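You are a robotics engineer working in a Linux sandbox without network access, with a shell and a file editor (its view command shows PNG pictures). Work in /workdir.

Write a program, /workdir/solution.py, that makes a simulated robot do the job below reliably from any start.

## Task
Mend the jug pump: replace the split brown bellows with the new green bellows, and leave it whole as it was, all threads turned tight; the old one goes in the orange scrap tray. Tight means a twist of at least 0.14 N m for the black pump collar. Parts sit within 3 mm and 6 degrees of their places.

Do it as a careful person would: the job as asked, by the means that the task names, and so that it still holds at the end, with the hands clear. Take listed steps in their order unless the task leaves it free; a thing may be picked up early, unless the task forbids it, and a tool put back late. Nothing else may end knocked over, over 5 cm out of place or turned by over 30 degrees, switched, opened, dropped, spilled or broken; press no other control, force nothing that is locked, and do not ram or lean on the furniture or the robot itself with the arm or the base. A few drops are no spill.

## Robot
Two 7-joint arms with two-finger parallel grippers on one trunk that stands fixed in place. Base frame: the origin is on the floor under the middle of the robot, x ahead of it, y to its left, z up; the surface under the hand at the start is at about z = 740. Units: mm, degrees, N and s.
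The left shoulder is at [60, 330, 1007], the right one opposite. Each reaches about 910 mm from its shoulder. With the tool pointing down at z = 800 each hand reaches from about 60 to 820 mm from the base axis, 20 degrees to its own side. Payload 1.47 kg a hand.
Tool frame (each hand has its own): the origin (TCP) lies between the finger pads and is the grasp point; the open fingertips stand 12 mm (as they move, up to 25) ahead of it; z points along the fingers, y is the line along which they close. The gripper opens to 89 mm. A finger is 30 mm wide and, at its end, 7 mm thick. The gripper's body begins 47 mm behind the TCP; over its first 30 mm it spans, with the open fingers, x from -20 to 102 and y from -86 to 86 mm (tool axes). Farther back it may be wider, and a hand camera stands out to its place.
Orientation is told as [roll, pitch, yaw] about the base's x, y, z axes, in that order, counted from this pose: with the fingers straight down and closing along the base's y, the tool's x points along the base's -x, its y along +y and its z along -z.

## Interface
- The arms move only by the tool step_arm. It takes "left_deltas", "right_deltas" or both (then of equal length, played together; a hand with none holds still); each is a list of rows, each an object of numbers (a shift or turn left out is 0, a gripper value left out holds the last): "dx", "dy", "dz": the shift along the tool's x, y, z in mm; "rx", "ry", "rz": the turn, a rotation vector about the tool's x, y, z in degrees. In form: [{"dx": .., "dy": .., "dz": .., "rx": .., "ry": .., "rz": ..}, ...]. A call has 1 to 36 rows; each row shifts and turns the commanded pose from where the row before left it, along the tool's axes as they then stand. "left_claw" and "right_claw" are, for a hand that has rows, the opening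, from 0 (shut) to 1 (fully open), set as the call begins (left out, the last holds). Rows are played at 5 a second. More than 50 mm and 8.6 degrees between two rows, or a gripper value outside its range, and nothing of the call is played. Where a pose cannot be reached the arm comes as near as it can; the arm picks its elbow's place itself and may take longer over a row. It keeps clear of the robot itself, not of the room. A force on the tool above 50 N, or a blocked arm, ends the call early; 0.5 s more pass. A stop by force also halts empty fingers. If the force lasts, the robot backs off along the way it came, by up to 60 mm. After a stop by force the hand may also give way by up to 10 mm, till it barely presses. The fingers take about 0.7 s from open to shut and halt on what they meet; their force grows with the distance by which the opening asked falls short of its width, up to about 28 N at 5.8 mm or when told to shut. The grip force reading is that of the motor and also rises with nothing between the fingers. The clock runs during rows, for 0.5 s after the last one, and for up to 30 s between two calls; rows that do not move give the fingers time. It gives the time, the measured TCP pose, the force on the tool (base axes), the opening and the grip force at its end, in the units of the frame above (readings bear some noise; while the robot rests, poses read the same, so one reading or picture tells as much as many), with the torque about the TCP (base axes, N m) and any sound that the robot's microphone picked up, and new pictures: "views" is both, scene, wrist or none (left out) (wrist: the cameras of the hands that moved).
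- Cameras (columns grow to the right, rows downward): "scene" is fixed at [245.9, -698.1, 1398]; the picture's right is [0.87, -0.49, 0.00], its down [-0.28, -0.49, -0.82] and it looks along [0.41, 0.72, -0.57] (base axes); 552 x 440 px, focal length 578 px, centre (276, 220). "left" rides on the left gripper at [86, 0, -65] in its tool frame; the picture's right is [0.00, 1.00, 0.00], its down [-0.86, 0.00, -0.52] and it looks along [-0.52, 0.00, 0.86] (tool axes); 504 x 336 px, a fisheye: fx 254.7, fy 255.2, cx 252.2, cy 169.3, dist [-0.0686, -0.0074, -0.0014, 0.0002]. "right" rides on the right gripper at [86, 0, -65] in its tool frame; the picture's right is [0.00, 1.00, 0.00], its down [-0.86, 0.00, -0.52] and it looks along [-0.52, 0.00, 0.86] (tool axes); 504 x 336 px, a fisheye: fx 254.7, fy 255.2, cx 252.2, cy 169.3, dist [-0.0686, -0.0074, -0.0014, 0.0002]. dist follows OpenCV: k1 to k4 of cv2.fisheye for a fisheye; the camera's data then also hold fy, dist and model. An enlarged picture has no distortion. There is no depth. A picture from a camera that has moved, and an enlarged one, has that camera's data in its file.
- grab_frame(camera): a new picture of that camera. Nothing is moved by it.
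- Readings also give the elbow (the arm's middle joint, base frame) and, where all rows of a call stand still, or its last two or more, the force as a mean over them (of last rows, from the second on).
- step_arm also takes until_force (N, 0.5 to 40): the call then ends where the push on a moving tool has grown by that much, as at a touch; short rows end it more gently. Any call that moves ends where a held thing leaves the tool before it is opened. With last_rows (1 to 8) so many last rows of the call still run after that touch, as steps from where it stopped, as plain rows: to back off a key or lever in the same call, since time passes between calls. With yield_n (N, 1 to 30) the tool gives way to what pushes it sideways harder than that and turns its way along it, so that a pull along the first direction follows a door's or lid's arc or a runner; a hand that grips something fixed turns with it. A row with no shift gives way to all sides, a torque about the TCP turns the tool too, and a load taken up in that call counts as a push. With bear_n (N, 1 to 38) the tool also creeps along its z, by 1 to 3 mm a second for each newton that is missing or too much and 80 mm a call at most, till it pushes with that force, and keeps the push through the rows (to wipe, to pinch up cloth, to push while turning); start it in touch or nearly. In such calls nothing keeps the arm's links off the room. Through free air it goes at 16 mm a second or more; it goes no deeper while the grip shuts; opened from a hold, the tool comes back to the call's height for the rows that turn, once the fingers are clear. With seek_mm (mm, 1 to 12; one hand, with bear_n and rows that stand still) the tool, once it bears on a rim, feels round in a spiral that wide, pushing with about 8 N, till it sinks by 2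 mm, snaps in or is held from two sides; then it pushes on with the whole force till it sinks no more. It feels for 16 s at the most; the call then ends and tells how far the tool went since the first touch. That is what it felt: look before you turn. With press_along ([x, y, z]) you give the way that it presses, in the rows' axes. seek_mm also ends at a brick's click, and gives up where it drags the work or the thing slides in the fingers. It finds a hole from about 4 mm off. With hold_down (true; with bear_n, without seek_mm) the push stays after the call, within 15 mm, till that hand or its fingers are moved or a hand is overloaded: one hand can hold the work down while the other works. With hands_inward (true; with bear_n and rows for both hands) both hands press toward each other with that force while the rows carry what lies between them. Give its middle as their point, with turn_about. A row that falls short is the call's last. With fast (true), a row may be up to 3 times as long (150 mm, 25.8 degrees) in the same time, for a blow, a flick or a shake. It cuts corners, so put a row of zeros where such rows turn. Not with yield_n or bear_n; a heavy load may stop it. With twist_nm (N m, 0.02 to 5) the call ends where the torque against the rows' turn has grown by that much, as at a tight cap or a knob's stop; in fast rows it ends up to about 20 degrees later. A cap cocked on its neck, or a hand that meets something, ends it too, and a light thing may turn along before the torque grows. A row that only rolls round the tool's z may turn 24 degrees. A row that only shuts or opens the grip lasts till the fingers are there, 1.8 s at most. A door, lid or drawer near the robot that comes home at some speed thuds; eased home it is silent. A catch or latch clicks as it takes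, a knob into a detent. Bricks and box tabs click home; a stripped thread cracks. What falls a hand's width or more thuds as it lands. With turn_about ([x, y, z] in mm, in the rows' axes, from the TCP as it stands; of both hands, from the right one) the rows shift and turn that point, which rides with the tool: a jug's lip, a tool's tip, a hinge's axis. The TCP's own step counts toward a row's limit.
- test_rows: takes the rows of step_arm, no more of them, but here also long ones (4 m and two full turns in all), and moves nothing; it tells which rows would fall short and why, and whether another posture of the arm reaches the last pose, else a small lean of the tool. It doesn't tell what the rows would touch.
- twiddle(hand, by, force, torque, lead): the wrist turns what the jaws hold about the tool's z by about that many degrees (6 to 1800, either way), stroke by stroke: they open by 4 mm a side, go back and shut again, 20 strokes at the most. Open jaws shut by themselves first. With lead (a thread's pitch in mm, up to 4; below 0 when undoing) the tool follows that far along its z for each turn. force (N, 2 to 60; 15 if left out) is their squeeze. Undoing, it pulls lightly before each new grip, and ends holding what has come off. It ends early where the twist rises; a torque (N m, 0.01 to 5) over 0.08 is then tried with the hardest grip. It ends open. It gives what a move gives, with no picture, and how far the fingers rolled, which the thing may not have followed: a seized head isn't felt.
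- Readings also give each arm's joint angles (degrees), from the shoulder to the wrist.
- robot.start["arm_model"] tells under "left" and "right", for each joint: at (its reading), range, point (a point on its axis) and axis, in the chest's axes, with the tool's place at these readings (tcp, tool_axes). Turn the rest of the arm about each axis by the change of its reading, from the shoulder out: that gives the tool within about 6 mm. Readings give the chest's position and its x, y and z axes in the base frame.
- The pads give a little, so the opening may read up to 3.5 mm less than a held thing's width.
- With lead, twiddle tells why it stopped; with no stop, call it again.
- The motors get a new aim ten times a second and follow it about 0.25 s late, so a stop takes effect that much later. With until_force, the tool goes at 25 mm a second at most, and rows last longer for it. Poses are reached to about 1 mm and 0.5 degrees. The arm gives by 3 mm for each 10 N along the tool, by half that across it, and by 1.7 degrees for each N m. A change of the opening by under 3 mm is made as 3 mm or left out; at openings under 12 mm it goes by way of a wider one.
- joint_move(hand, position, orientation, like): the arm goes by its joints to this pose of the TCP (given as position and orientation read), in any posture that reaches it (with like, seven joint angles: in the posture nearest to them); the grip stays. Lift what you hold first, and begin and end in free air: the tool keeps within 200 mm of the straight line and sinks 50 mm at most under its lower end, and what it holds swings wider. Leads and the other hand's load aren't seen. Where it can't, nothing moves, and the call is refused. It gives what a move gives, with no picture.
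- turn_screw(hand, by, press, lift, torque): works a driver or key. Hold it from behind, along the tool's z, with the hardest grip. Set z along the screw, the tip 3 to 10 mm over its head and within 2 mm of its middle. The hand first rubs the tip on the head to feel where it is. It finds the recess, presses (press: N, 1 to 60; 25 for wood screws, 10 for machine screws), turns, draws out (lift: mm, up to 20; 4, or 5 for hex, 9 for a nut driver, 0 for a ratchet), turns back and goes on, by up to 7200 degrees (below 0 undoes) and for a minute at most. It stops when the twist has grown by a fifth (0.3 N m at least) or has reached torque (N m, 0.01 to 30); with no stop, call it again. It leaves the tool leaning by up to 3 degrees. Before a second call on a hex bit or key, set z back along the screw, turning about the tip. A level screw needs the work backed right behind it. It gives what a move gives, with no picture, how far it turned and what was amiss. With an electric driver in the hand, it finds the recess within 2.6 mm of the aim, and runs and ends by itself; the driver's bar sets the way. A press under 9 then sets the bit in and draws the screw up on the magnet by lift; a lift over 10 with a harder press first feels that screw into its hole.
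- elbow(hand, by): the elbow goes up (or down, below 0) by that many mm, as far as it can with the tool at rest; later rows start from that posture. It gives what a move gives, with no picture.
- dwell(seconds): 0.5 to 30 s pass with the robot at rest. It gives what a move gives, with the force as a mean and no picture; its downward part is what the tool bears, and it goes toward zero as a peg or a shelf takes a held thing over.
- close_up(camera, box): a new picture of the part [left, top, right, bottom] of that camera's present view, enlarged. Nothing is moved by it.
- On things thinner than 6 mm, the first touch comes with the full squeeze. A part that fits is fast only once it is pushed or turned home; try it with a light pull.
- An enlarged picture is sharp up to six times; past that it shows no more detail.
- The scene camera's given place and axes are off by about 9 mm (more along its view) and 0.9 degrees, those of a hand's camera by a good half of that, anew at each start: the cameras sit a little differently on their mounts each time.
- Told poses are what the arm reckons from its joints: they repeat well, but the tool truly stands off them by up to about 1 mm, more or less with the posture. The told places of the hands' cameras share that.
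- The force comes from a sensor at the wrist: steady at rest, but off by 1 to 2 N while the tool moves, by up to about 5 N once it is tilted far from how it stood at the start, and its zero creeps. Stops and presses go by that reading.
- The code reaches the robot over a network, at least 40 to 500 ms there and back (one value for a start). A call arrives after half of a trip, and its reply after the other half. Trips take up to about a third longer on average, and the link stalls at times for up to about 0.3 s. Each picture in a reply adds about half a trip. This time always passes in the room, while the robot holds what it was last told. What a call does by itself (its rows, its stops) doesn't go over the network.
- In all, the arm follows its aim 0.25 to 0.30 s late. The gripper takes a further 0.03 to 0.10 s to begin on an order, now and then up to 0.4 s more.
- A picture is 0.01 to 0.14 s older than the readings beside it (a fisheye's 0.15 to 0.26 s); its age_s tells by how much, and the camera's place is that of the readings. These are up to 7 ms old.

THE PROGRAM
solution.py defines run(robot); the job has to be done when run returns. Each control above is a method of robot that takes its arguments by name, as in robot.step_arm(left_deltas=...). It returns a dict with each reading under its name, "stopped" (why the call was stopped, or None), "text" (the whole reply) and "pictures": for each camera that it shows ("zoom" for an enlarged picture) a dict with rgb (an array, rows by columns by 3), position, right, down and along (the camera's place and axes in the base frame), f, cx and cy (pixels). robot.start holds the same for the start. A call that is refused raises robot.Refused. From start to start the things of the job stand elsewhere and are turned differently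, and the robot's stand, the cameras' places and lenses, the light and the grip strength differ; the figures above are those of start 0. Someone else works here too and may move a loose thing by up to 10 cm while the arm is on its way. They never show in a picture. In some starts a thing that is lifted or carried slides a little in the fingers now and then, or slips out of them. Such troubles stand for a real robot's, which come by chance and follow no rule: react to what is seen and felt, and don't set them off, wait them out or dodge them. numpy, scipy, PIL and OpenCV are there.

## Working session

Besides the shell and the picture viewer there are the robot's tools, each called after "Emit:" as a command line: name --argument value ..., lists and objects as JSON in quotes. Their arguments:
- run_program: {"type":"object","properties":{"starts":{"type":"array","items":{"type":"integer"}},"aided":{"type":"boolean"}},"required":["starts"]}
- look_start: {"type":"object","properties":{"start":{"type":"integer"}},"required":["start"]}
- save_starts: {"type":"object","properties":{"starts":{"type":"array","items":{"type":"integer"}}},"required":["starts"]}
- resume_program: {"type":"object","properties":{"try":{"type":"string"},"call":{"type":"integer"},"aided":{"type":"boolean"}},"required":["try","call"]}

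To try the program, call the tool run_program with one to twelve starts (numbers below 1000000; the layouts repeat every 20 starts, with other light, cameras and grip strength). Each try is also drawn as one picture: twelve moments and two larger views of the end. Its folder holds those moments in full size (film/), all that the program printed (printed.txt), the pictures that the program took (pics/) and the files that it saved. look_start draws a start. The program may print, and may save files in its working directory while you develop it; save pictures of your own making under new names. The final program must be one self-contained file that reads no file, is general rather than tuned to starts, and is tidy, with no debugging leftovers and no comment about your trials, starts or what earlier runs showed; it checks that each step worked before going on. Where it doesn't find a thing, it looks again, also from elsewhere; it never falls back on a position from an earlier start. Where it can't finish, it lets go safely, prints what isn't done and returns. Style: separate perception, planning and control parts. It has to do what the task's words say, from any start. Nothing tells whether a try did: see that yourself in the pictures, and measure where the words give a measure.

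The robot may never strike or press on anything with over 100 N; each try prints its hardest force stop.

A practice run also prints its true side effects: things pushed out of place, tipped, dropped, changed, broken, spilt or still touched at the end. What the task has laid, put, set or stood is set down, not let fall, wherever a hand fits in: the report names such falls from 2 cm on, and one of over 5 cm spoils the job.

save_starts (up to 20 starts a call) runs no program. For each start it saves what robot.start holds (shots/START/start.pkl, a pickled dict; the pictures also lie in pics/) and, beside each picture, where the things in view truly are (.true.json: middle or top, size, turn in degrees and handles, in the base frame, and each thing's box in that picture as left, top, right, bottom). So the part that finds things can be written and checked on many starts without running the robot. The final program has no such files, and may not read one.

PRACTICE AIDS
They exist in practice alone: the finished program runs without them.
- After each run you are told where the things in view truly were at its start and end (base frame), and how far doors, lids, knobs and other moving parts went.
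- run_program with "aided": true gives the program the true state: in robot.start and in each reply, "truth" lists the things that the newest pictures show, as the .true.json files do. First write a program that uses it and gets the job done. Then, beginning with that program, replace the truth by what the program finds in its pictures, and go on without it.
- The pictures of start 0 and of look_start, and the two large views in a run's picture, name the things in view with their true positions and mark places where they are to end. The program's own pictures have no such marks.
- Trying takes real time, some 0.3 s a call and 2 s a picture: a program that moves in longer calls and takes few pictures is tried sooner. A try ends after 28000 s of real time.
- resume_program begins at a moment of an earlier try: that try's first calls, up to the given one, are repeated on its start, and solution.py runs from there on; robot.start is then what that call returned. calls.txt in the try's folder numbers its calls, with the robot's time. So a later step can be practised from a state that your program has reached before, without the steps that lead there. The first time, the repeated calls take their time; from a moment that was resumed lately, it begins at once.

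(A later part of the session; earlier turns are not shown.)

Emit:
run_program --starts '[0,1,3,4,5,6,7,8,9,10,11,12]' --aided true

```text
start 0: the program ran to its end; ended at 543 s after 327 calls; force stops 0; side effects: none; picture: runs/017_start0/film.png
truly, at the start (base frame, mm): white pump body middle [612.0, -67.0, 805.0], turned -97.0 degrees; new green bellows middle [556.0, 46.0, 780.0], turned -101.0 degrees; blue pump head middle [583.0, -64.0, 883.0], turned -97.0 degrees; black pump collar middle [583.0, -64.0, 861.0], turned -97.0 degrees; orange scrap tray top [616.0, -210.0, 752.0], turned -34.0 degrees; teal drying board middle [548.0, -137.0, 744.0], turned -89.0 degrees; orange scrap tray middle [616.0, -210.0, 763.0], turned -34.0 degrees
truly, at the end (base frame, mm): white pump body middle [612.0, -66.0, 805.0], turned -98.0 degrees; blue pump head middle [584.0, -62.0, 883.0], turned -101.0 degrees; black pump collar middle [584.0, -62.0, 861.0], turned -19.0 degrees; split brown bellows middle [614.0, -212.0, 784.0], turned -113.0 degrees; orange scrap tray top [616.0, -210.0, 752.0], turned -34.0 degrees; orange scrap tray middle [616.0, -210.0, 763.0], turned -34.0 degrees; teal drying board middle [549.0, -137.0, 744.0], turned -89.0 degrees
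The pump is mended.

start 1: the program ran to its end; ended at 219 s after 125 calls; force stops 0; side effects: none; picture: runs/017_start1/film.png
truly, at the start (base frame, mm): white pump body middle [394.0, 43.0, 805.0], turned -101.0 degrees; new green bellows middle [533.0, 187.0, 780.0], turned 48.0 degrees; blue pump head middle [366.0, 48.0, 883.0], turned -101.0 degrees; black pump collar middle [366.0, 48.0, 861.0], turned -101.0 degrees; orange scrap tray top [488.0, -106.0, 752.0], turned -87.0 degrees; orange scrap tray middle [488.0, -106.0, 763.0], turned -87.0 degrees; teal drying board middle [449.0, 42.0, 744.0], turned -87.0 degrees; jug pump leaflet middle [717.0, -34.0, 873.0], turned -90.0 degrees
truly, at the end (base frame, mm): white pump body middle [394.0, 43.0, 805.0], turned -100.0 degrees; new green bellows middle [533.0, 187.0, 780.0], turned 48.0 degrees; blue pump head middle [365.0, 48.0, 883.0], turned -100.0 degrees; black pump collar middle [414.0, 170.0, 758.0], turned -95.0 degrees; orange scrap tray top [488.0, -106.0, 752.0], turned -87.0 degrees; orange scrap tray middle [488.0, -106.0, 763.0], turned -87.0 degrees
Stopped, as no hand has room to take the head. Not done: take the head off; put the old bellows in the tray; fit the new bellows; fit the head; put the collar on; screw the collar tight.

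start 3: the program ran to its end; ended at 615 s after 326 calls; force stops 0; side effects: none; picture: runs/017_start3/film.png
truly, at the start (base frame, mm): white pump body middle [428.0, -24.0, 805.0], turned -56.0 degrees; new green bellows middle [444.0, 115.0, 780.0], turned -38.0 degrees; blue pump head middle [404.0, -41.0, 883.0], turned -56.0 degrees; black pump collar middle [404.0, -41.0, 861.0], turned -56.0 degrees; orange scrap tray top [494.0, -165.0, 752.0], turned -95.0 degrees; orange scrap tray middle [494.0, -165.0, 763.0], turned -95.0 degrees; teal drying board middle [476.0, -13.0, 744.0], turned -95.0 degrees
truly, at the end (base frame, mm): white pump body middle [426.0, -23.0, 805.0], turned -56.0 degrees; blue pump head middle [401.0, -39.0, 883.0], turned -39.0 degrees; black pump collar middle [401.0, -39.0, 861.0], turned -70.0 degrees; split brown bellows middle [493.0, -167.0, 784.0], turned -56.0 degrees; orange scrap tray top [494.0, -165.0, 752.0], turned -95.0 degrees; orange scrap tray middle [494.0, -165.0, 763.0], turned -95.0 degrees
The pump is mended.

start 4: the program ran to its end; ended at 319 s after 182 calls; force stops 0; side effects: none; picture: runs/017_start4/film.png
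truly, at the start (base frame, mm): white pump body middle [497.0, 51.0, 805.0], turned -125.0 degrees; new green bellows middle [518.0, 280.0, 759.0], turned 3.0 degrees; blue pump head middle [473.0, 68.0, 883.0], turned -125.0 degrees; black pump collar middle [473.0, 68.0, 861.0], turned -125.0 degrees; orange scrap tray top [535.0, -130.0, 752.0], turned -86.0 degrees; orange scrap tray middle [535.0, -130.0, 763.0], turned -86.0 degrees; teal drying board middle [496.0, 18.0, 744.0], turned -86.0 degrees
truly, at the end (base frame, mm): white pump body middle [497.0, 51.0, 805.0], turned -125.0 degrees; new green bellows middle [591.0, 304.0, 759.0], turned 166.0 degrees; blue pump head middle [399.0, -11.0, 768.0], turned -178.0 degrees; black pump collar middle [564.0, 149.0, 758.0], turned 4.0 degrees; split brown bellows middle [533.0, -129.0, 784.0], turned -136.0 degrees; orange scrap tray top [535.0, -130.0, 752.0], turned -86.0 degrees; orange scrap tray middle [535.0, -130.0, 763.0], turned -86.0 degrees
Stopped, as no hand has room to take the new bellows. Not done: fit the new bellows; fit the head; put the collar on; screw the collar tight.

start 5: the program ran to its end; ended at 350 s after 216 calls; force stops 0; side effects: none; picture: runs/017_start5/film.png
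truly, at the start (base frame, mm): white pump body middle [381.0, -38.0, 805.0], turned -111.0 degrees; new green bellows middle [488.0, 41.0, 780.0], turned -13.0 degrees; blue pump head middle [354.0, -28.0, 883.0], turned -111.0 degrees; black pump collar middle [354.0, -28.0, 861.0], turned -111.0 degrees; orange scrap tray top [432.0, -240.0, 752.0], turned -84.0 degrees; orange scrap tray middle [432.0, -240.0, 763.0], turned -84.0 degrees; teal drying board middle [387.0, -94.0, 744.0], turned -84.0 degrees; jug pump leaflet middle [697.0, -123.0, 873.0], turned -100.0 degrees
truly, at the end (base frame, mm): white pump body middle [382.0, -37.0, 805.0], turned -111.0 degrees; new green bellows middle [355.0, -27.0, 855.0], turned -27.0 degrees; blue pump head middle [355.0, -28.0, 883.0], turned -105.0 degrees; black pump collar middle [299.0, -172.0, 758.0], turned -100.0 degrees; split brown bellows middle [431.0, -243.0, 784.0], turned -124.0 degrees; orange scrap tray top [432.0, -240.0, 752.0], turned -84.0 degrees; orange scrap tray middle [432.0, -240.0, 763.0], turned -84.0 degrees; teal drying board middle [388.0, -93.0, 744.0], turned -84.0 degrees
Stopped, as no hand has room to take the collar. Not done: put the collar on; screw the collar tight.

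start 6: the program ran to its end; ended at 539 s after 346 calls; force stops 0; side effects: none; picture: runs/017_start6/film.png
truly, at the start (base frame, mm): white pump body middle [409.0, 63.0, 805.0], turned -65.0 degrees; new green bellows middle [520.0, -21.0, 780.0], turned 64.0 degrees; blue pump head middle [382.0, 50.0, 883.0], turned -65.0 degrees; black pump collar middle [382.0, 50.0, 861.0], turned -65.0 degrees; orange scrap tray top [486.0, -142.0, 752.0], turned -91.0 degrees; orange scrap tray middle [486.0, -142.0, 763.0], turned -91.0 degrees; teal drying board middle [458.0, 8.0, 744.0], turned -91.0 degrees
truly, at the end (base frame, mm): white pump body middle [409.0, 61.0, 805.0], turned -66.0 degrees; blue pump head middle [382.0, 50.0, 883.0], turned -66.0 degrees; black pump collar middle [382.0, 50.0, 861.0], turned 28.0 degrees; split brown bellows middle [482.0, -140.0, 784.0], turned -74.0 degrees; orange scrap tray top [486.0, -142.0, 752.0], turned -91.0 degrees; orange scrap tray middle [486.0, -142.0, 763.0], turned -91.0 degrees
Setback: the way to the pump isn't as planned.
The pump is mended.

start 7: the program ran to its end; ended at 539 s after 318 calls; force stops 0; side effects: none; picture: runs/017_start7/film.png
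truly, at the start (base frame, mm): white pump body middle [382.0, 35.0, 805.0], turned -62.0 degrees; new green bellows middle [421.0, 198.0, 780.0], turned 164.0 degrees; blue pump head middle [357.0, 21.0, 883.0], turned -62.0 degrees; black pump collar middle [357.0, 21.0, 861.0], turned -62.0 degrees; orange scrap tray top [480.0, -107.0, 752.0], turned -87.0 degrees; orange scrap tray middle [480.0, -107.0, 763.0], turned -87.0 degrees; teal drying board middle [441.0, 41.0, 744.0], turned -87.0 degrees
truly, at the end (base frame, mm): white pump body middle [382.0, 35.0, 805.0], turned -62.0 degrees; blue pump head middle [357.0, 21.0, 883.0], turned -162.0 degrees; black pump collar middle [357.0, 21.0, 861.0], turned -34.0 degrees; split brown bellows middle [477.0, -106.0, 784.0], turned -62.0 degrees; orange scrap tray top [480.0, -107.0, 752.0], turned -87.0 degrees; orange scrap tray middle [480.0, -107.0, 763.0], turned -87.0 degrees
The pump is mended.

start 8: the program ran to its end; ended at 580 s after 320 calls; force stops 0; side effects: none; picture: runs/017_start8/film.png
truly, at the start (base frame, mm): white pump body middle [445.0, -63.0, 805.0], turned -59.0 degrees; new green bellows middle [440.0, 104.0, 780.0], turned 147.0 degrees; blue pump head middle [420.0, -78.0, 883.0], turned -59.0 degrees; black pump collar middle [420.0, -78.0, 861.0], turned -59.0 degrees; orange scrap tray top [477.0, -225.0, 752.0], turned -86.0 degrees; teal drying board middle [436.0, -77.0, 744.0], turned -86.0 degrees; orange scrap tray middle [477.0, -225.0, 763.0], turned -86.0 degrees; jug pump leaflet middle [748.0, 23.0, 873.0], turned -90.0 degrees
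truly, at the end (base frame, mm): white pump body middle [445.0, -64.0, 805.0], turned -60.0 degrees; blue pump head middle [419.0, -79.0, 883.0], turned -59.0 degrees; black pump collar middle [419.0, -79.0, 861.0], turned 19.0 degrees; split brown bellows middle [477.0, -228.0, 784.0], turned -60.0 degrees; orange scrap tray top [477.0, -225.0, 752.0], turned -86.0 degrees; orange scrap tray middle [477.0, -225.0, 763.0], turned -86.0 degrees
The pump is mended.

start 9: the program ran to its end; ended at 540 s after 333 calls; force stops 0; side effects: none; picture: runs/017_start9/film.png
truly, at the start (base frame, mm): white pump body middle [360.0, -143.0, 805.0], turned -76.0 degrees; new green bellows middle [421.0, 43.0, 780.0], turned 52.0 degrees; blue pump head middle [332.0, -150.0, 883.0], turned -76.0 degrees; black pump collar middle [332.0, -150.0, 861.0], turned -76.0 degrees; orange scrap tray top [443.0, -285.0, 752.0], turned -88.0 degrees; jug pump leaflet middle [706.0, -37.0, 873.0], turned -96.0 degrees; teal drying board middle [408.0, -136.0, 744.0], turned -88.0 degrees; orange scrap tray middle [443.0, -285.0, 763.0], turned -88.0 degrees
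truly, at the end (base frame, mm): white pump body middle [359.0, -143.0, 805.0], turned -76.0 degrees; blue pump head middle [331.0, -151.0, 883.0], turned -51.0 degrees; black pump collar middle [331.0, -150.0, 861.0], turned 25.0 degrees; split brown bellows middle [441.0, -286.0, 784.0], turned -83.0 degrees; orange scrap tray top [443.0, -285.0, 752.0], turned -88.0 degrees; orange scrap tray middle [443.0, -285.0, 763.0], turned -88.0 degrees; teal drying board middle [408.0, -136.0, 744.0], turned -88.0 degrees
Setback: the collar didn't come to rest at the pump.
The pump is mended.

start 10: the program ran to its end; ended at 601 s after 346 calls; force stops 0; side effects: none; picture: runs/017_start10/film.png
truly, at the start (base frame, mm): white pump body middle [572.0, 60.0, 805.0], turned -88.0 degrees; new green bellows middle [585.0, 159.0, 780.0], turned -77.0 degrees; blue pump head middle [542.0, 59.0, 883.0], turned -88.0 degrees; black pump collar middle [542.0, 59.0, 861.0], turned -88.0 degrees; orange scrap tray top [508.0, -74.0, 752.0], turned -84.0 degrees; orange scrap tray middle [508.0, -74.0, 763.0], turned -84.0 degrees; teal drying board middle [498.0, -5.0, 744.0], turned -90.0 degrees
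truly, at the end (base frame, mm): white pump body middle [571.0, 60.0, 805.0], turned -87.0 degrees; blue pump head middle [542.0, 58.0, 883.0], turned -46.0 degrees; black pump collar middle [542.0, 59.0, 861.0], turned -95.0 degrees; split brown bellows middle [506.0, -73.0, 784.0], turned -100.0 degrees; orange scrap tray top [509.0, -74.0, 752.0], turned -84.0 degrees
Setback: the way to the pump isn't as planned.
The pump is mended.

start 11: the program ran to its end; ended at 564 s after 343 calls; force stops 0; side effects: none; picture: runs/017_start11/film.png
truly, at the start (base frame, mm): white pump body middle [438.0, 107.0, 805.0], turned -50.0 degrees; new green bellows middle [535.0, 294.0, 780.0], turned -133.0 degrees; blue pump head middle [415.0, 88.0, 883.0], turned -50.0 degrees; black pump collar middle [415.0, 88.0, 861.0], turned -50.0 degrees; orange scrap tray top [468.0, -43.0, 752.0], turned -87.0 degrees; orange scrap tray middle [468.0, -43.0, 763.0], turned -87.0 degrees; teal drying board middle [429.0, 105.0, 744.0], turned -87.0 degrees; jug pump leaflet middle [718.0, 8.0, 873.0], turned -95.0 degrees
truly, at the end (base frame, mm): white pump body middle [435.0, 108.0, 805.0], turned -50.0 degrees; blue pump head middle [413.0, 90.0, 883.0], turned -52.0 degrees; black pump collar middle [413.0, 89.0, 861.0], turned -11.0 degrees; split brown bellows middle [465.0, -42.0, 784.0], turned -57.0 degrees; orange scrap tray top [468.0, -43.0, 752.0], turned -87.0 degrees; teal drying board middle [429.0, 105.0, 744.0], turned -87.0 degrees
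Setback: the collar didn't come to rest at the pump.
Setback: the collar didn't come to rest at the pump.
The pump is mended.

start 12: the program ran to its end; ended at 532 s after 325 calls; force stops 0; side effects: none; picture: runs/017_start12/film.png
truly, at the start (base frame, mm): white pump body middle [396.0, 178.0, 805.0], turned -38.0 degrees; new green bellows middle [561.0, 148.0, 780.0], turned 83.0 degrees; blue pump head middle [378.0, 155.0, 883.0], turned -38.0 degrees; black pump collar middle [378.0, 155.0, 861.0], turned -38.0 degrees; orange scrap tray top [479.0, -8.0, 752.0], turned -91.0 degrees; orange scrap tray middle [479.0, -8.0, 763.0], turned -91.0 degrees; teal drying board middle [452.0, 143.0, 744.0], turned -91.0 degrees
truly, at the end (base frame, mm): white pump body middle [394.0, 182.0, 805.0], turned -36.0 degrees; blue pump head middle [377.0, 159.0, 883.0], turned -38.0 degrees; black pump collar middle [377.0, 158.0, 861.0], turned -53.0 degrees; split brown bellows middle [477.0, -7.0, 784.0], turned -48.0 degrees; orange scrap tray top [479.0, -7.0, 752.0], turned -91.0 degrees; teal drying board middle [452.0, 143.0, 744.0], turned -91.0 degrees
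Setback: the collar didn't come to rest at the pump.
The pump is mended.
```

```bash
cd /workdir; cat dev/src/00_head.py; cat dev/hook.py; cat dev/build.sh
```

```text
"""Mend the jug pump: swap its split bellows for the new one and screw it shut again.

One hand holds the pump's body while the other unscrews the collar. The collar and
the head are laid on the board, the old bellows goes in the tray, the new one in the
pump, and the head and the collar go back. Lengths are in mm, angles in degrees.

The file has four parts: geometry, perception, planning and control.
"""
import copy
import itertools
import warnings
from dataclasses import dataclass, field
from typing import NamedTuple

import cv2
import numpy as np
from scipy.optimize import least_squares
from scipy.spatial.transform import Rotation

# ======================================================================================
# Geometry, and what is known of the things
# ======================================================================================

UP = np.array([0.0, 0.0, 1.0])
TOOL_DOWN = np.diag([-1.0, 1.0, -1.0])


def heading(angle):
    return np.array([np.cos(np.radians(angle)), np.sin(np.radians(angle)), 0.0])


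def bearing(vector):
    return float(np.degrees(np.arctan2(vector[1], vector[0])))


def wrap(angle):
    return (angle + 180.0) % 360.0 - 180.0


def unit(vector):
    return vector / np.maximum(np.linalg.norm(vector, axis=-1, keepdims=True), 1e-9)


def at_height(point, z):
    return np.array([point[0], point[1], z], float)


def apart(a, b):
    """The distance between two points as seen from above."""
    return float(np.hypot(a[0] - b[0], a[1] - b[1]))


def spin(vector):
    """The matrix of a rotation vector."""
    return Rotation.from_rotvec(vector, degrees=True).as_matrix()


def spin_of(matrix):
    return Rotation.from_matrix(matrix).as_rotvec(degrees=True)


class Pose(NamedTuple):
    """A tool pose whose fingers close along a level line.

    At no lean the fingers point down and the camera stands out toward `side`; a lean
    of 90 makes them point toward `side`, with the camera on top.
    """
    point: np.ndarray
    side: float
    lean: float = 0.0

    @property
    def axes(self):
        cos, sin = np.cos(np.radians(self.lean)), np.sin(np.radians(self.lean))
        x, z = heading(self.side) * cos + UP * sin, heading(self.side) * sin - UP * cos
        return np.column_stack([x, np.cross(z, x), z])

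    def shifted(self, by):
        return self._replace(point=self.point + by)

    def raised_to(self, z):
        return self._replace(point=at_height(self.point, z))

    def toward(self, other, share):
        return Pose(*(a + (b - a) * share for a, b in zip(self, other)))


def fingertip_lead(opening):
    """How far the fingertips stand ahead of the TCP."""
    return float(np.interp(opening, (0, 38, 57, 76, 89), (25, 24, 21.5, 17, 12)))


class Part(NamedTuple):
    """A round part of the pump."""
    name: str
    colour: str
    profile: tuple      # (height, radius) pairs of its outline, from the foot up
    width: float        # where the fingers take it
    grip: float         # the TCP's height over its foot when they do
    seat: float         # its foot's height over the pump's foot when it is fitted

    @property
    def height(self):
        return self.profile[-1][0]

    @property
    def radius(self):
        return max(radius for _, radius in self.profile)


FOLDS = tuple((6 + 3.55 * count, 14.5 if count % 2 else 19) for count in range(13))
BELLOWS_PROFILE = ((0, 17.5), (1.5, 19), *FOLDS, (62.5, 19), (64, 17))
COLLAR = Part("collar", "black", ((0, 29), (20, 29)), 57.5, 23.5, 103)
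HEAD = Part("head", "blue", ((0, 24.3), (3, 24.3), (3.01, 22.5), (33, 22.5), (38, 19)), 45, 30, 115)
OLD = Part("old bellows", "brown", BELLOWS_PROFILE, 38, 66.5, 75)
NEW = Part("new bellows", "green", BELLOWS_PROFILE, 38, 66.5, 75)

BODY_HEIGHT, BODY_WIDTH, BODY_RADIUS = 115.0, 56.0, 34.0
SPOUT_REACH, SPOUT_HEIGHT = 86.0, 82.0
THREAD_PITCH, THREAD_LENGTH = 3.0, 6.0
TRAY_SIZE, TRAY_FLOOR = np.array([100.0, 120.0, 30.0]), 4.0
BOARD_SIZE = np.array([280.0, 440.0, 8.0])
TABLE_Z = 740.0
BOARD_Z = TABLE_Z + BOARD_SIZE[2]


class Placed(NamedTuple):
    """Where a round part is: the middle of its foot, and its axis from foot to top."""
    foot: np.ndarray
    axis: np.ndarray = UP

    @property
    def tilt(self):
        return float(np.degrees(np.arccos(np.clip(self.axis[2], -1.0, 1.0))))

    @property
    def stands(self):
        return self.tilt < 25

    def middle(self, part):
        return self.foot + self.axis * part.height / 2

    def top(self, part):
        half = abs(self.axis[2]) * part.height / 2 + np.hypot(*self.axis[:2]) * part.radius
        return self.middle(part)[2] + half

    def within(self, pose):
        """The same, in the axes of a tool at this pose."""
        return Placed((self.foot - pose.point) @ pose.axes, self.axis @ pose.axes)

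    def carried(self, pose):
        """From the axes of a tool at this pose back into the base's."""
        return Placed(pose.point + pose.axes @ self.foot, pose.axes @ self.axis)

    def balls(self, part):
        """The part's bulk as balls (x, y, z, radius)."""
        end = min(part.radius / 2, part.height / 2)
        return np.array([(*(self.foot + self.axis * along), part.radius + 1)
                         for along in np.linspace(end, part.height - end, 4)])


class Flat(NamedTuple):
    """Where a level thing is: the middle of its foot, and the way that it faces."""
    foot: np.ndarray
    facing: float

    @property
    def axes(self):
        return np.column_stack([heading(self.facing), heading(self.facing + 90), UP])

    def local(self, points):
        return (points - self.foot) @ self.axes


@dataclass
class Layout:
    """What is believed to be where. The pump faces the way of its spout."""
    board: Flat = None
    tray: Flat = None
    pump: Flat = None
    fitted: dict = field(default_factory=dict)      # part: its foot's height over the pump's
    loose: dict = field(default_factory=dict)       # part: where it is placed

    def seat(self, part):
        return self.pump.foot + UP * self.fitted.get(part, part.seat)

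    @property
    def pump_top(self):
        return BOARD_Z + max([BODY_HEIGHT] + [seat + part.height for part, seat in self.fitted.items()])

    def pump_balls(self):
        return np.array([(*at_height(self.pump.foot, z), BODY_RADIUS - 3)
                         for z in np.linspace(BOARD_Z + 15, self.pump_top - 15, 7)])

    def place_of(self, part):
        """Whether a part is on the "pump", in the "tray" or on the "board"; None if it isn't known."""
        if part in self.loose:
            return "tray" if self.ground(self.loose[part].middle(part)) > BOARD_Z else "board"
        return "pump" if part in self.fitted else None

    def ground(self, point):
        """The height of whatever a thing at this place would stand on."""
        for flat, size, z in ((self.tray, TRAY_SIZE, BOARD_Z + TRAY_FLOOR),
                              (self.board, BOARD_SIZE, BOARD_Z)):
            if flat and np.all(np.abs(flat.local(point)[:2]) < size[:2] / 2):
                return z
        return TABLE_Z


class Unfinished(Exception):
    """A step can't be brought to its end."""



# ---------------- DEV HOOK ----------------
import pickle as _pk, time as _time, builtins as _b
_LOG = open('log.txt', 'w')
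def print(*a):
    _b.print(*a, file=_LOG, flush=True)
    if not str(a[0]).startswith((' ', '>')): _b.print(*a)
np.set_printoptions(precision=1, suppress=True, linewidth=200)
_N = [0]; _T = {}; _CALLS=[0]
_KEY = {'black pump collar': COLLAR, 'blue pump head': HEAD, 'new green bellows': NEW, 'split brown bellows': OLD}
def _truth(readings):
    T = {}
    for t in readings.get('truth') or []:
        if 'centre' in t: T[t['name']] = t
    return T
def _pump(T):
    b = T.get('white pump body')
    return None if b is None else np.array(b['centre'], float) - heading(b['yaw'] + 90) * 29
def _f(v): return '[' + ' '.join('%.1f' % x for x in np.ravel(v)) + ']'
_view = Cell.view
def view(self, hand):
    v = _view(self, hand); _N[0] += 1
    _T.clear(); _T.update(_truth(self.readings))
    _pk.dump(dict(picture=v.picture, axes=v.tool_axes, mount=v.mount, gains=hand.gains, blockers=v.blockers, truth=dict(_T), hand=hand.name,
                  pose=tuple(hand.pose), part=hand.part and hand.part.name, held=hand.part and tuple(hand.held), width=hand.width,
                  fitted={p.name: s for p, s in self.layout.fitted.items()}, pump=self.layout.pump and tuple(self.layout.pump),
                  board=self.layout.board and tuple(self.layout.board), tray=self.layout.tray and tuple(self.layout.tray),
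                  loose={p.name: tuple(q) for p, q in self.layout.loose.items()}), open('v%03d.pkl' % _N[0], 'wb'))
    return v
Cell.view = view
_look = Cell.look
def look(self, hand, *a, **k):
    t0 = _time.process_time(); v = _look(self, hand, *a, **k); L = self.layout
    o = ['  look', _N[0], 'c%d' % _CALLS[0], hand.name[0], _f(hand.point), '%.0f/%.0f' % (hand.pose.side, hand.pose.lean)]
    P = _pump(_T)
    if 'pump' in self.seen: o += ['pump', _f(L.pump.foot[:2] - (0 if P is None else P[:2]))]
    for name, part in _KEY.items():
        t = _T.get(name); c = np.array(t['centre']) if t else 0
        if part in self.seen and part in L.loose: o += [part.name[:3], _f(L.loose[part].middle(part) - c), '%.0f' % L.loose[part].tilt]
        if part is hand.part:
            w = hand.held.carried(hand.pose); o += ['HELD', part.name[:3], _f(hand.held.foot), 'tilt %.1f' % w.tilt]
            if t: o += ['err', _f((w.middle(part) - c) @ hand.axes), 'true tilt', t['tilt']]
    print(*o, '%.1fs' % (_time.process_time() - t0))
    return v
Cell.look = look
_study = Cell.study_pump
def study(self, hand):
    _study(self, hand); P = _pump(_T)
    print(' studied', hand.name, 'mount', np.round(hand.mount, 2).tolist(), 'pump', _f(self.layout.pump.foot), self.layout.pump.facing,
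          '' if P is None else 'true %s %s' % (_f(P), _T['white pump body']['yaw'] + 90))
Cell.study_pump = study
_play = Hand.play
def play(self, rows, **k):
    r = _play(self, rows, **k); _CALLS[0] += 1
    ex = [l for l in self.readings['text'].split('\n') if l and not l.startswith(('left_', 'right_', 'time', 'chest', 'stopped', 'picture'))]
    ex = [l for l in ex if 'joints allow' not in l]
    if r or any(w in self.readings['text'] for w in ('thud', 'crack', 'click', 'short', 'reach', 'sound')):
        print('   c%d' % _CALLS[0], self.name[0], _f(self.point), 'F', _f(self.reading('wrist_force')), 'Tz', self.twist, 'w', self.width, (self.readings['stopped'] or '').replace('the force on the tool changed by as much as was asked','TOUCH').replace('the torque grew by the amount asked','TWIST').split('; the commanded')[0][:150], '|', ' / '.join(ex)[:200])
    return r
Hand.play = play
_swing = Hand.swing
def swing(self, postures, goal):
    _swing(self, postures, goal); _CALLS[0] += len(postures)
Hand.swing = swing

def _wrap(cls, name, after=None):
    f = getattr(cls, name)
    def g(self, *a, **k):
        cell = self if isinstance(self, Cell) else self.cell
        print('>', name, *[getattr(x, 'name', x) for x in a if not isinstance(x, (Pose, Placed, float, View))], 'c%d' % _CALLS[0], 't', cell.readings['time'])
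        r = f(self, *a, **k)
        if after: after(self, cell, *a)
        return r
    setattr(cls, name, g)
def _held(self, cell):
    h = self.holder; print('  holder', h.name, 'side %.0f' % h.hold.side, 'facing %.0f' % cell.layout.pump.facing, 'q', _f(h.joints), 'w', h.width)
for c, n in ((Porter, 'take'), (Porter, 'put'), (Fitter, 'unscrew'), (Fitter, 'screw_tight'), (Cell, 'search')): _wrap(c, n)
_wrap(Fitter, 'hold_pump', _held)
_turn = Fitter.turn
def turn(self, hand, side, strain, **k):
    r = _turn(self, hand, side, strain, **k)
    print('   turn %.1f seat %.2f z %.1f Tz %.2f Fz %.1f' % (hand.aim.side, self.layout.fitted[COLLAR], hand.point[2] - 771.5, hand.twist, hand.lift), r, 'holder z', self.holder.point[2]); return r
Fitter.turn = turn
#!/bin/bash
cd /workdir/dev
cat src/*.py > /workdir/solution.py
[ "$1" = dev ] && cat hook.py >> /workdir/solution.py
python3 -m py_compile /workdir/solution.py && python3 -m pyflakes /workdir/solution.py 2>/dev/null; wc -l /workdir/solution.py
```

```bash
cd /workdir; cat dev/src/30_planning.py
```

```text
# ======================================================================================
# Planning
# ======================================================================================

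FULL_OPENING = 89.0
HOLD_HEIGHT, HOLD_LEAN, HOLD_SETBACK = 64.0, 86.0, 4.0
HOLD_STANDOFF, HOLD_LOOKOUT, HOLD_ENTRY = 35.0, 200.0, 330.0
STROKE = 90.0
FINGER_PLAY = 24.0      # how much wider than a part the fingers open round it
HOVER = 25.0            # how far over a thing the fingers or their load wait
HAND_BODY = np.array([
    (0, -28, -72, 26), (0, 0, -72, 26), (0, 28, -72, 26), (0, -18, -105, 34), (0, 18, -105, 34),
    (0, 0, -150, 42), (0, 0, -200, 45), (0, 0, -245, 48),
    (-42, 0, -88, 16), (-42, 0, -106, 16), (60, 0, -103, 10), (93, 0, -78, 21)], float)


def finger_balls(point, axes, opening):
    gap, lead = opening / 2, fingertip_lead(opening)
    finger = [(x, gap + 5, z, 6) for x in (-9, 0, 9) for z in (lead - 6, lead - 20, lead - 34)]
    finger += [(0, gap + 18, lead - 45, 13), (0, gap + 28, -48, 13)]
    balls = np.vstack([finger, np.array(finger) * (1, -1, 1, 1)])
    return np.c_[balls[:, :3] @ axes.T + point, balls[:, 3]]


def hand_balls(point, axes, opening):
    """A hand's bulk as balls (x, y, z, radius)."""
    return np.vstack([finger_balls(point, axes, opening), np.c_[HAND_BODY[:, :3] @ axes.T + point, HAND_BODY[:, 3]]])


class Arm:
    """One arm's kinematics and bulk."""

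    HOLDING_POSTURES = ((17, 58, 52, 138, -136, 123, 152), (71, 56, -51, 137, 134, 121, -154))

    def __init__(self, start, name):
        model = start["arm_model"][name]
        chest, origin = np.array(start["chest axes"]).T, np.array(start["chest position"])
        self.name = name
        self.mirror = 1.0 if name == "left" else -1.0
        self.zero = np.array(model["at"])
        self.low, self.high = np.array(model["range"]).T
        self.pivots = np.array(model["point"]) @ chest.T + origin
        self.axes = unit(np.array(model["axis"]) @ chest.T)
        self.tcp = chest @ model["tcp"] + origin
        self.tool = chest @ np.array(model["tool_axes"]).T
        self.shoulder = self.pivots[0]
        self.rest = Pose(at_height(self.shoulder + heading(10 * self.mirror) * 330, 1070), 10 * self.mirror)

    def forward(self, joints):
        """The TCP, the tool's axes, and a point and the axis of each joint."""
        turns = spin(self.axes * (joints - self.zero)[:, None])
        turn, shift, pivots, axes = np.eye(3), np.zeros(3), [], []
        for pivot, axis, own in zip(self.pivots, self.axes, turns):
            pivots.append(turn @ pivot + shift)
            axes.append(turn @ axis)
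            shift = shift + turn @ (pivot - own @ pivot)
            turn = turn @ own
        return turn @ self.tcp + shift, turn @ self.tool, np.array(pivots), np.array(axes)

    def inverse(self, pose, seed):
        """Joint angles near the seed, and away from their ends, for a pose; or None."""
        joints, wanted = np.array(seed, float), pose.axes
        middle, half = (self.high + self.low) / 2, (self.high - self.low) / 2
        for count in range(40):
            point, axes, pivots, joint_axes = self.forward(joints)
            error = np.r_[(pose.point - point) / 300, np.radians(spin_of(wanted @ axes.T))]
            if count > 5 and np.abs(error).max() < 1e-3:
                return joints
            jacobian = np.r_[np.cross(joint_axes, point - pivots).T / 300, joint_axes.T]
            solver = jacobian.T @ np.linalg.inv(jacobian @ jacobian.T + 1e-4 * np.eye(6))
            step = solver @ error
            if count < 5:
                step -= (np.eye(7) - solver @ jacobian) @ (0.3 * ((joints - middle) / half) ** 5)
            step *= min(1.0, 0.4 / max(np.abs(step).max(), 1e-9))
            joints = np.clip(joints + np.degrees(step), self.low, self.high)
        return None

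    def slack(self, joints):
        return float(np.minimum(joints - self.low, self.high - joints).min())

    def outward(self, point):
        return bearing(point - self.shoulder)

    def within_reach(self, point):
        """The nearest point at that height which the hand reaches easily, with its fingers down."""
        span = 0.94 * np.linalg.norm(np.diff(self.pivots[[0, 3, 4]], axis=0), axis=1).sum()
        wrist = (self.tcp - self.pivots[4]) @ self.tool
        reach = np.sqrt(span ** 2 - (point[2] + wrist[2] - self.shoulder[2]) ** 2) + np.hypot(*wrist[:2])
        return point - heading(self.outward(point)) * max(0.0, apart(point, self.shoulder) - reach)

    def wound(self, pose):
        """The same pose, with its side counted as the wrist has to turn to get there."""
        outward = self.outward(pose.point)
        return pose._replace(side=outward + wrap(pose.side - outward))

    def posture(self, pose):
        """The elbow-up posture for a pose with the fingers more or less down; or None."""
        outward = self.outward(pose.point)
        return self.inverse(pose, (-self.mirror * outward, 15, 0, 100, 0, 75,
                                   self.mirror * (pose.side - outward)))

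    def column_balls(self):
        return np.array([(*at_height(self.shoulder, z), 65.0) for z in (790, 860, 930, 1000)])

    def balls(self, joints, opening):
        """The hand's balls, and those of the links between shoulder and hand."""
        point, axes, pivots, joint_axes = self.forward(joints)
        shoulder, elbow, wrist = pivots[0], pivots[3], pivots[4]
        bend = wrist + joint_axes[4] * ((elbow - wrist) @ joint_axes[4])
        links = np.vstack([np.linspace(shoulder, elbow, 6)[1:], np.linspace(bend, wrist, 8)])
        return hand_balls(point, axes, opening), np.c_[links, np.full(len(links), 52.0)]

    def bulk(self, joints, opening):
        return np.vstack([*self.balls(joints, opening), self.column_balls()])


def rod_gap(balls, foot, axis, radius, length):
    along = (balls[:, :3] - foot) @ axis
    across = np.linalg.norm(balls[:, :3] - foot - along[:, None] * axis, axis=1)
    return block_gap(balls, np.c_[across - radius, np.abs(along - length / 2) - length / 2])


def box_gap(balls, middle, axes, size):
    return block_gap(balls, np.abs((balls[:, :3] - middle) @ axes) - size / 2)


def block_gap(balls, beyond):
    """The least gap of the balls to a solid, from how far they lie beyond its faces."""
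    distance = np.linalg.norm(np.maximum(beyond, 0), axis=1) + np.minimum(beyond.max(axis=1), 0)
    return float((distance - balls[:, 3]).min())


def balls_gap(a, b):
    distance = np.linalg.norm(a[:, None, :3] - b[None, :, :3], axis=2)
    return float((distance - a[:, None, 3] - b[None, :, 3]).min())


def grip_point(part, placed):
    """Where the TCP takes a part, with the fingertips clear of the ground, also once it stands."""
    if placed.stands:
        return placed.foot + UP * part.grip
    along = placed.foot + placed.axis * max(32.0, 0.72 * part.height)
    return at_height(along, placed.middle(part)[2] + 31 - part.radius)


def upright(held, foot, side):
    """The pose at which a held part stands upright with its foot at a point."""
    pose = Pose(foot, side, float(np.degrees(np.arctan2(held.axis[0], -held.axis[2]))))
    return pose.shifted(-pose.axes @ held.foot)


class Hold(NamedTuple):
    """A way for one hand to hold the pump from the side."""
    holder: str
    side: float
    high: np.ndarray    # the posture above it, from which the hand comes down


class Planner:
    """Chooses hands, wrist turns and places so that the arms keep clear of everything."""

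    ROOMY = 30.0
    LEAFLET_LEAN, LEAFLET_SIZE = 25.0, np.array([200.0, 900.0, 310.0])

    def __init__(self, arms, layout):
        self.arms, self.layout = arms, layout

    def other(self, name):
        return "right" if name == "left" else "left"

    # ---- room ----

    def room(self, balls, ignore=()):
        """The least gap between these balls and the things on the table."""
        layout, gaps = self.layout, [np.inf]
        if layout.board:
            axes = layout.board.axes @ spin((0, self.LEAFLET_LEAN, 0))
            edge = layout.board.foot + layout.board.axes[:, 0] * (BOARD_SIZE[0] / 2 + 15)
            middle = edge + axes @ (self.LEAFLET_SIZE * (0.5, 0, 0.5))
            gaps.append(box_gap(balls, middle, axes, self.LEAFLET_SIZE))
        if layout.tray and "tray" not in ignore:
            middle = layout.tray.foot + UP * TRAY_SIZE[2] / 2
            gaps.append(box_gap(balls, middle, layout.tray.axes, TRAY_SIZE))
        if layout.pump and "pump" not in ignore:
            pump = layout.pump
            gaps.append(rod_gap(balls, pump.foot, UP, BODY_RADIUS - 3, layout.pump_top - BOARD_Z))
            size = np.array([SPOUT_REACH + 8, 16, SPOUT_HEIGHT])
            gaps.append(box_gap(balls, pump.foot + pump.axes @ (size * (0.5, 0, 0.5)), pump.axes, size))
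        for part, placed in layout.loose.items():
            if part not in ignore:
                gaps.append(rod_gap(balls, placed.foot, placed.axis, part.radius, part.height))
        return min(gaps)

    def resting_balls(self, name):
        arm = self.arms[name]
        return arm.bulk(arm.posture(arm.rest), FULL_OPENING)

    def arm_room(self, name, joints, opening, others, ignore=()):
        """The least gap of an arm in a posture: to things, the table, itself and the other arm."""
        arm = self.arms[name]
        hand, links = arm.balls(joints, opening)
        both = np.vstack([hand, links])
        body = both[len(hand) - len(HAND_BODY):]
        if (body[:, 2] - body[:, 3]).min() < BOARD_Z + 6:
            return -np.inf
        return min(self.room(both, ignore),
                   balls_gap(both, others) - 10,
                   balls_gap(np.vstack([hand, links[-3:]]), arm.column_balls()) - 10)

    def pose_room(self, name, pose, opening, others, ignore=()):
        """As arm_room, for a pose; far below zero where it is out of reach."""
        arm = self.arms[name]
        joints = arm.posture(pose)
        if joints is None or arm.slack(joints) < 12 or joints[3] < 35:
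            return -np.inf
        return self.arm_room(name, joints, opening, others, ignore)

    # ---- hands that work from above ----

    def best_pose(self, name, poses, opening, others, ignore=(), near=None):
        """Of some poses, the earlier ones preferred, the one with the most room: (score, pose)."""
        best = (-np.inf, None)
        for rank, pose in enumerate(poses):
            cost = rank / 6 + 10 * (abs(pose.lean - poses[0].lean) > 1)
            cost += 0 if near is None else abs(pose.side - near) / 40
            if min(self.room(hand_balls(pose.point, pose.axes, opening), ignore), self.ROOMY) - cost > best[0]:
                room = min(self.pose_room(name, pose.shifted(UP * lift), opening, others, ignore) for lift in (0, 100))
                best = max(best, (min(room, self.ROOMY) - cost, pose), key=lambda entry: entry[0])
        return best

    def sides(self, name, point):
        """The sides to which a hand can turn at a point."""
        return self.arms[name].outward(point) + np.array(sorted(range(-140, 141, 20), key=abs))

    def grasp(self, name, part, placed, others, ignore, near=None):
        """The best pose from which to take a part: (score, pose).

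        One that lies is taken at a lean, so that leaning the other way stands it up.
        """
        point, opening = grip_point(part, placed), part.width + FINGER_PLAY
        if placed.stands:
            poses = [Pose(point, side, lean) for lean in (0, 20, -20) for side in self.sides(name, point)]
        else:
            poses = [self.arms[name].wound(Pose(point, bearing(placed.axis) + turn, lean))
                     for turn, lean in ((180, 45), (180, 60), (0, -30))]
        return self.best_pose(name, poses, opening, others, ignore, near)

    def across(self, name, part, placed, others):
        """The best pose from which to see a lying part from the side: (score, pose)."""
        point = placed.middle(part) + UP * 85
        poses = [self.arms[name].wound(Pose(point, bearing(placed.axis) + turn)).shifted(UP * lift)
                 for lift in (0, 50) for turn in (90, -90, 60, -60, 120, -120)]
        return self.best_pose(name, poses, FULL_OPENING, others)

    def release(self, name, part, held, foot, others, ignore, near=None):
        """The best pose that stands a held part upright with its foot at a point: (score, pose)."""
        poses = [upright(held, foot, side) for side in self.sides(name, foot)]
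        return self.best_pose(name, poses, part.width + FINGER_PLAY, others, ignore, near)

    def route(self, start, goal, bulk_at, others):
        """Up, across and down to a goal, as low as leaves room for the bulk at each pose."""
        if apart(start.point, goal.point) < 15 and abs(start.side - goal.side) + abs(start.lean - goal.lean) < 10:
            return [goal]
        for z in np.arange(min(start.point[2], goal.point[2]), 1100, 15):
            ends = [pose.raised_to(max(z, pose.point[2])) for pose in (start, goal)]
            bulk = np.vstack([bulk_at(ends[0].toward(ends[1], share)) for share in np.linspace(0, 1, 30)])
            if min(self.room(bulk), balls_gap(bulk, others), (bulk[:, 2] - bulk[:, 3]).min() - BOARD_Z) > 15:
                break
        return [*ends, goal]

    def free_spot(self, name, part, held, others, start):
        """A place on the board where a part can be set down and taken up again."""
        board, spots = self.layout.board, []
        inner = BOARD_SIZE[:2] / 2 - part.radius - 15
        for x in np.linspace(-inner[0], inner[0], 9):
            for y in np.linspace(-inner[1], inner[1], 15):
                spot = at_height(board.foot + board.axes @ (x, y, 0), BOARD_Z)
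                gap = self.room(np.array([(*(spot + UP * 15), part.radius)]), (part,))
                behind = apart(spot, self.layout.pump.foot - heading(self.layout.pump.facing) * 110)
                reach = apart(spot, self.arms[name].shoulder)
                score = min(gap, 70) - max(0, 130 - behind) - max(0, reach - 560) / 2 - apart(spot, start) / 12
                spots.append((score, gap, spot))
        best = (-np.inf, None)
        for score, gap, spot in sorted(spots, key=lambda entry: -entry[0])[:40]:
            if score < best[0]:
                break
            room, _ = self.release(name, part, held, spot, others, (part,))
            score -= 4 * max(0, self.ROOMY - 5 - room)
            if score > best[0] and gap > 10:
                best = (score, spot)
        if best[1] is None:
            raise Unfinished(f"there is no room to set the {part.name} down")
        return best[1]

    # ---- the hand that holds the pump ----

    def hold_pose(self, side, setback=HOLD_SETBACK, height=HOLD_HEIGHT):
        return Pose(self.layout.pump.foot + UP * height - heading(side) * setback, side, HOLD_LEAN)

    def swing(self, name, high):
        """The postures on the way between an arm's rest and a high holding posture."""
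        arm = self.arms[name]
        rest = arm.posture(arm.rest._replace(side=arm.rest.side + arm.mirror * np.clip(high[6], -140, 140)))
        return np.linspace(rest, high, int(np.abs(high - rest).max() / 25) + 2)

    def holds(self):
        """The ways to hold the pump, the best first."""
        pump, found = self.layout.pump, []
        for name, arm in self.arms.items():
            others = self.resting_balls(self.other(name))
            for off_spout in range(-45, 46, 9):
                for seed in arm.HOLDING_POSTURES:
                    rated = self.rate_hold(name, pump.facing + off_spout, seed, others)
                    if rated:
                        found.append((rated[0] - abs(off_spout) / 10 - max(0, abs(off_spout) - 36), rated[1]))
        return [hold for _, hold in sorted(found, key=lambda entry: -entry[0])]

    def rate_hold(self, name, side, seed, others):
        arm, worker = self.arms[name], self.other(name)
        poses = [self.hold_pose(side)] + [self.hold_pose(side, HOLD_STANDOFF, height)
                                          for height in (HOLD_HEIGHT, HOLD_LOOKOUT, HOLD_ENTRY)]
        postures = []
        for pose in poses:
            seed = arm.inverse(pose, seed)
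            if seed is None:
                return None
            postures.append(seed)
        elbow = arm.forward(postures[0])[2][3]
        slack = min(arm.slack(joints) for joints in postures)
        if slack < 5 or elbow[2] < arm.shoulder[2]:
            return None
        room = min(self.arm_room(name, joints, FULL_OPENING, others, ("pump",)) for joints in postures)
        if room < 0:
            return None
        swing = min(self.arm_room(name, joints, FULL_OPENING, others)
                    for joints in self.swing(name, postures[-1]))
        links = np.vstack([arm.balls(postures[0], BODY_WIDTH)[1], arm.column_balls()])
        top = self.arms[worker].wound(Pose(self.layout.seat(COLLAR) + UP * COLLAR.grip, side))
        work = min(self.pose_room(worker, top._replace(side=top.side + turn).shifted(UP * lift),
                                  FULL_OPENING, links, ("pump",))
                   for turn in (-STROKE / 2, STROKE / 2) for lift in (0, 100))
        if min(swing, work) < 0:
            return None
        score = min(room, 25) + min(slack, 18) * 1.5 + min(swing, 40) / 2 + min(work, 40) / 2
        return score, Hold(name, side, postures[-1])
```

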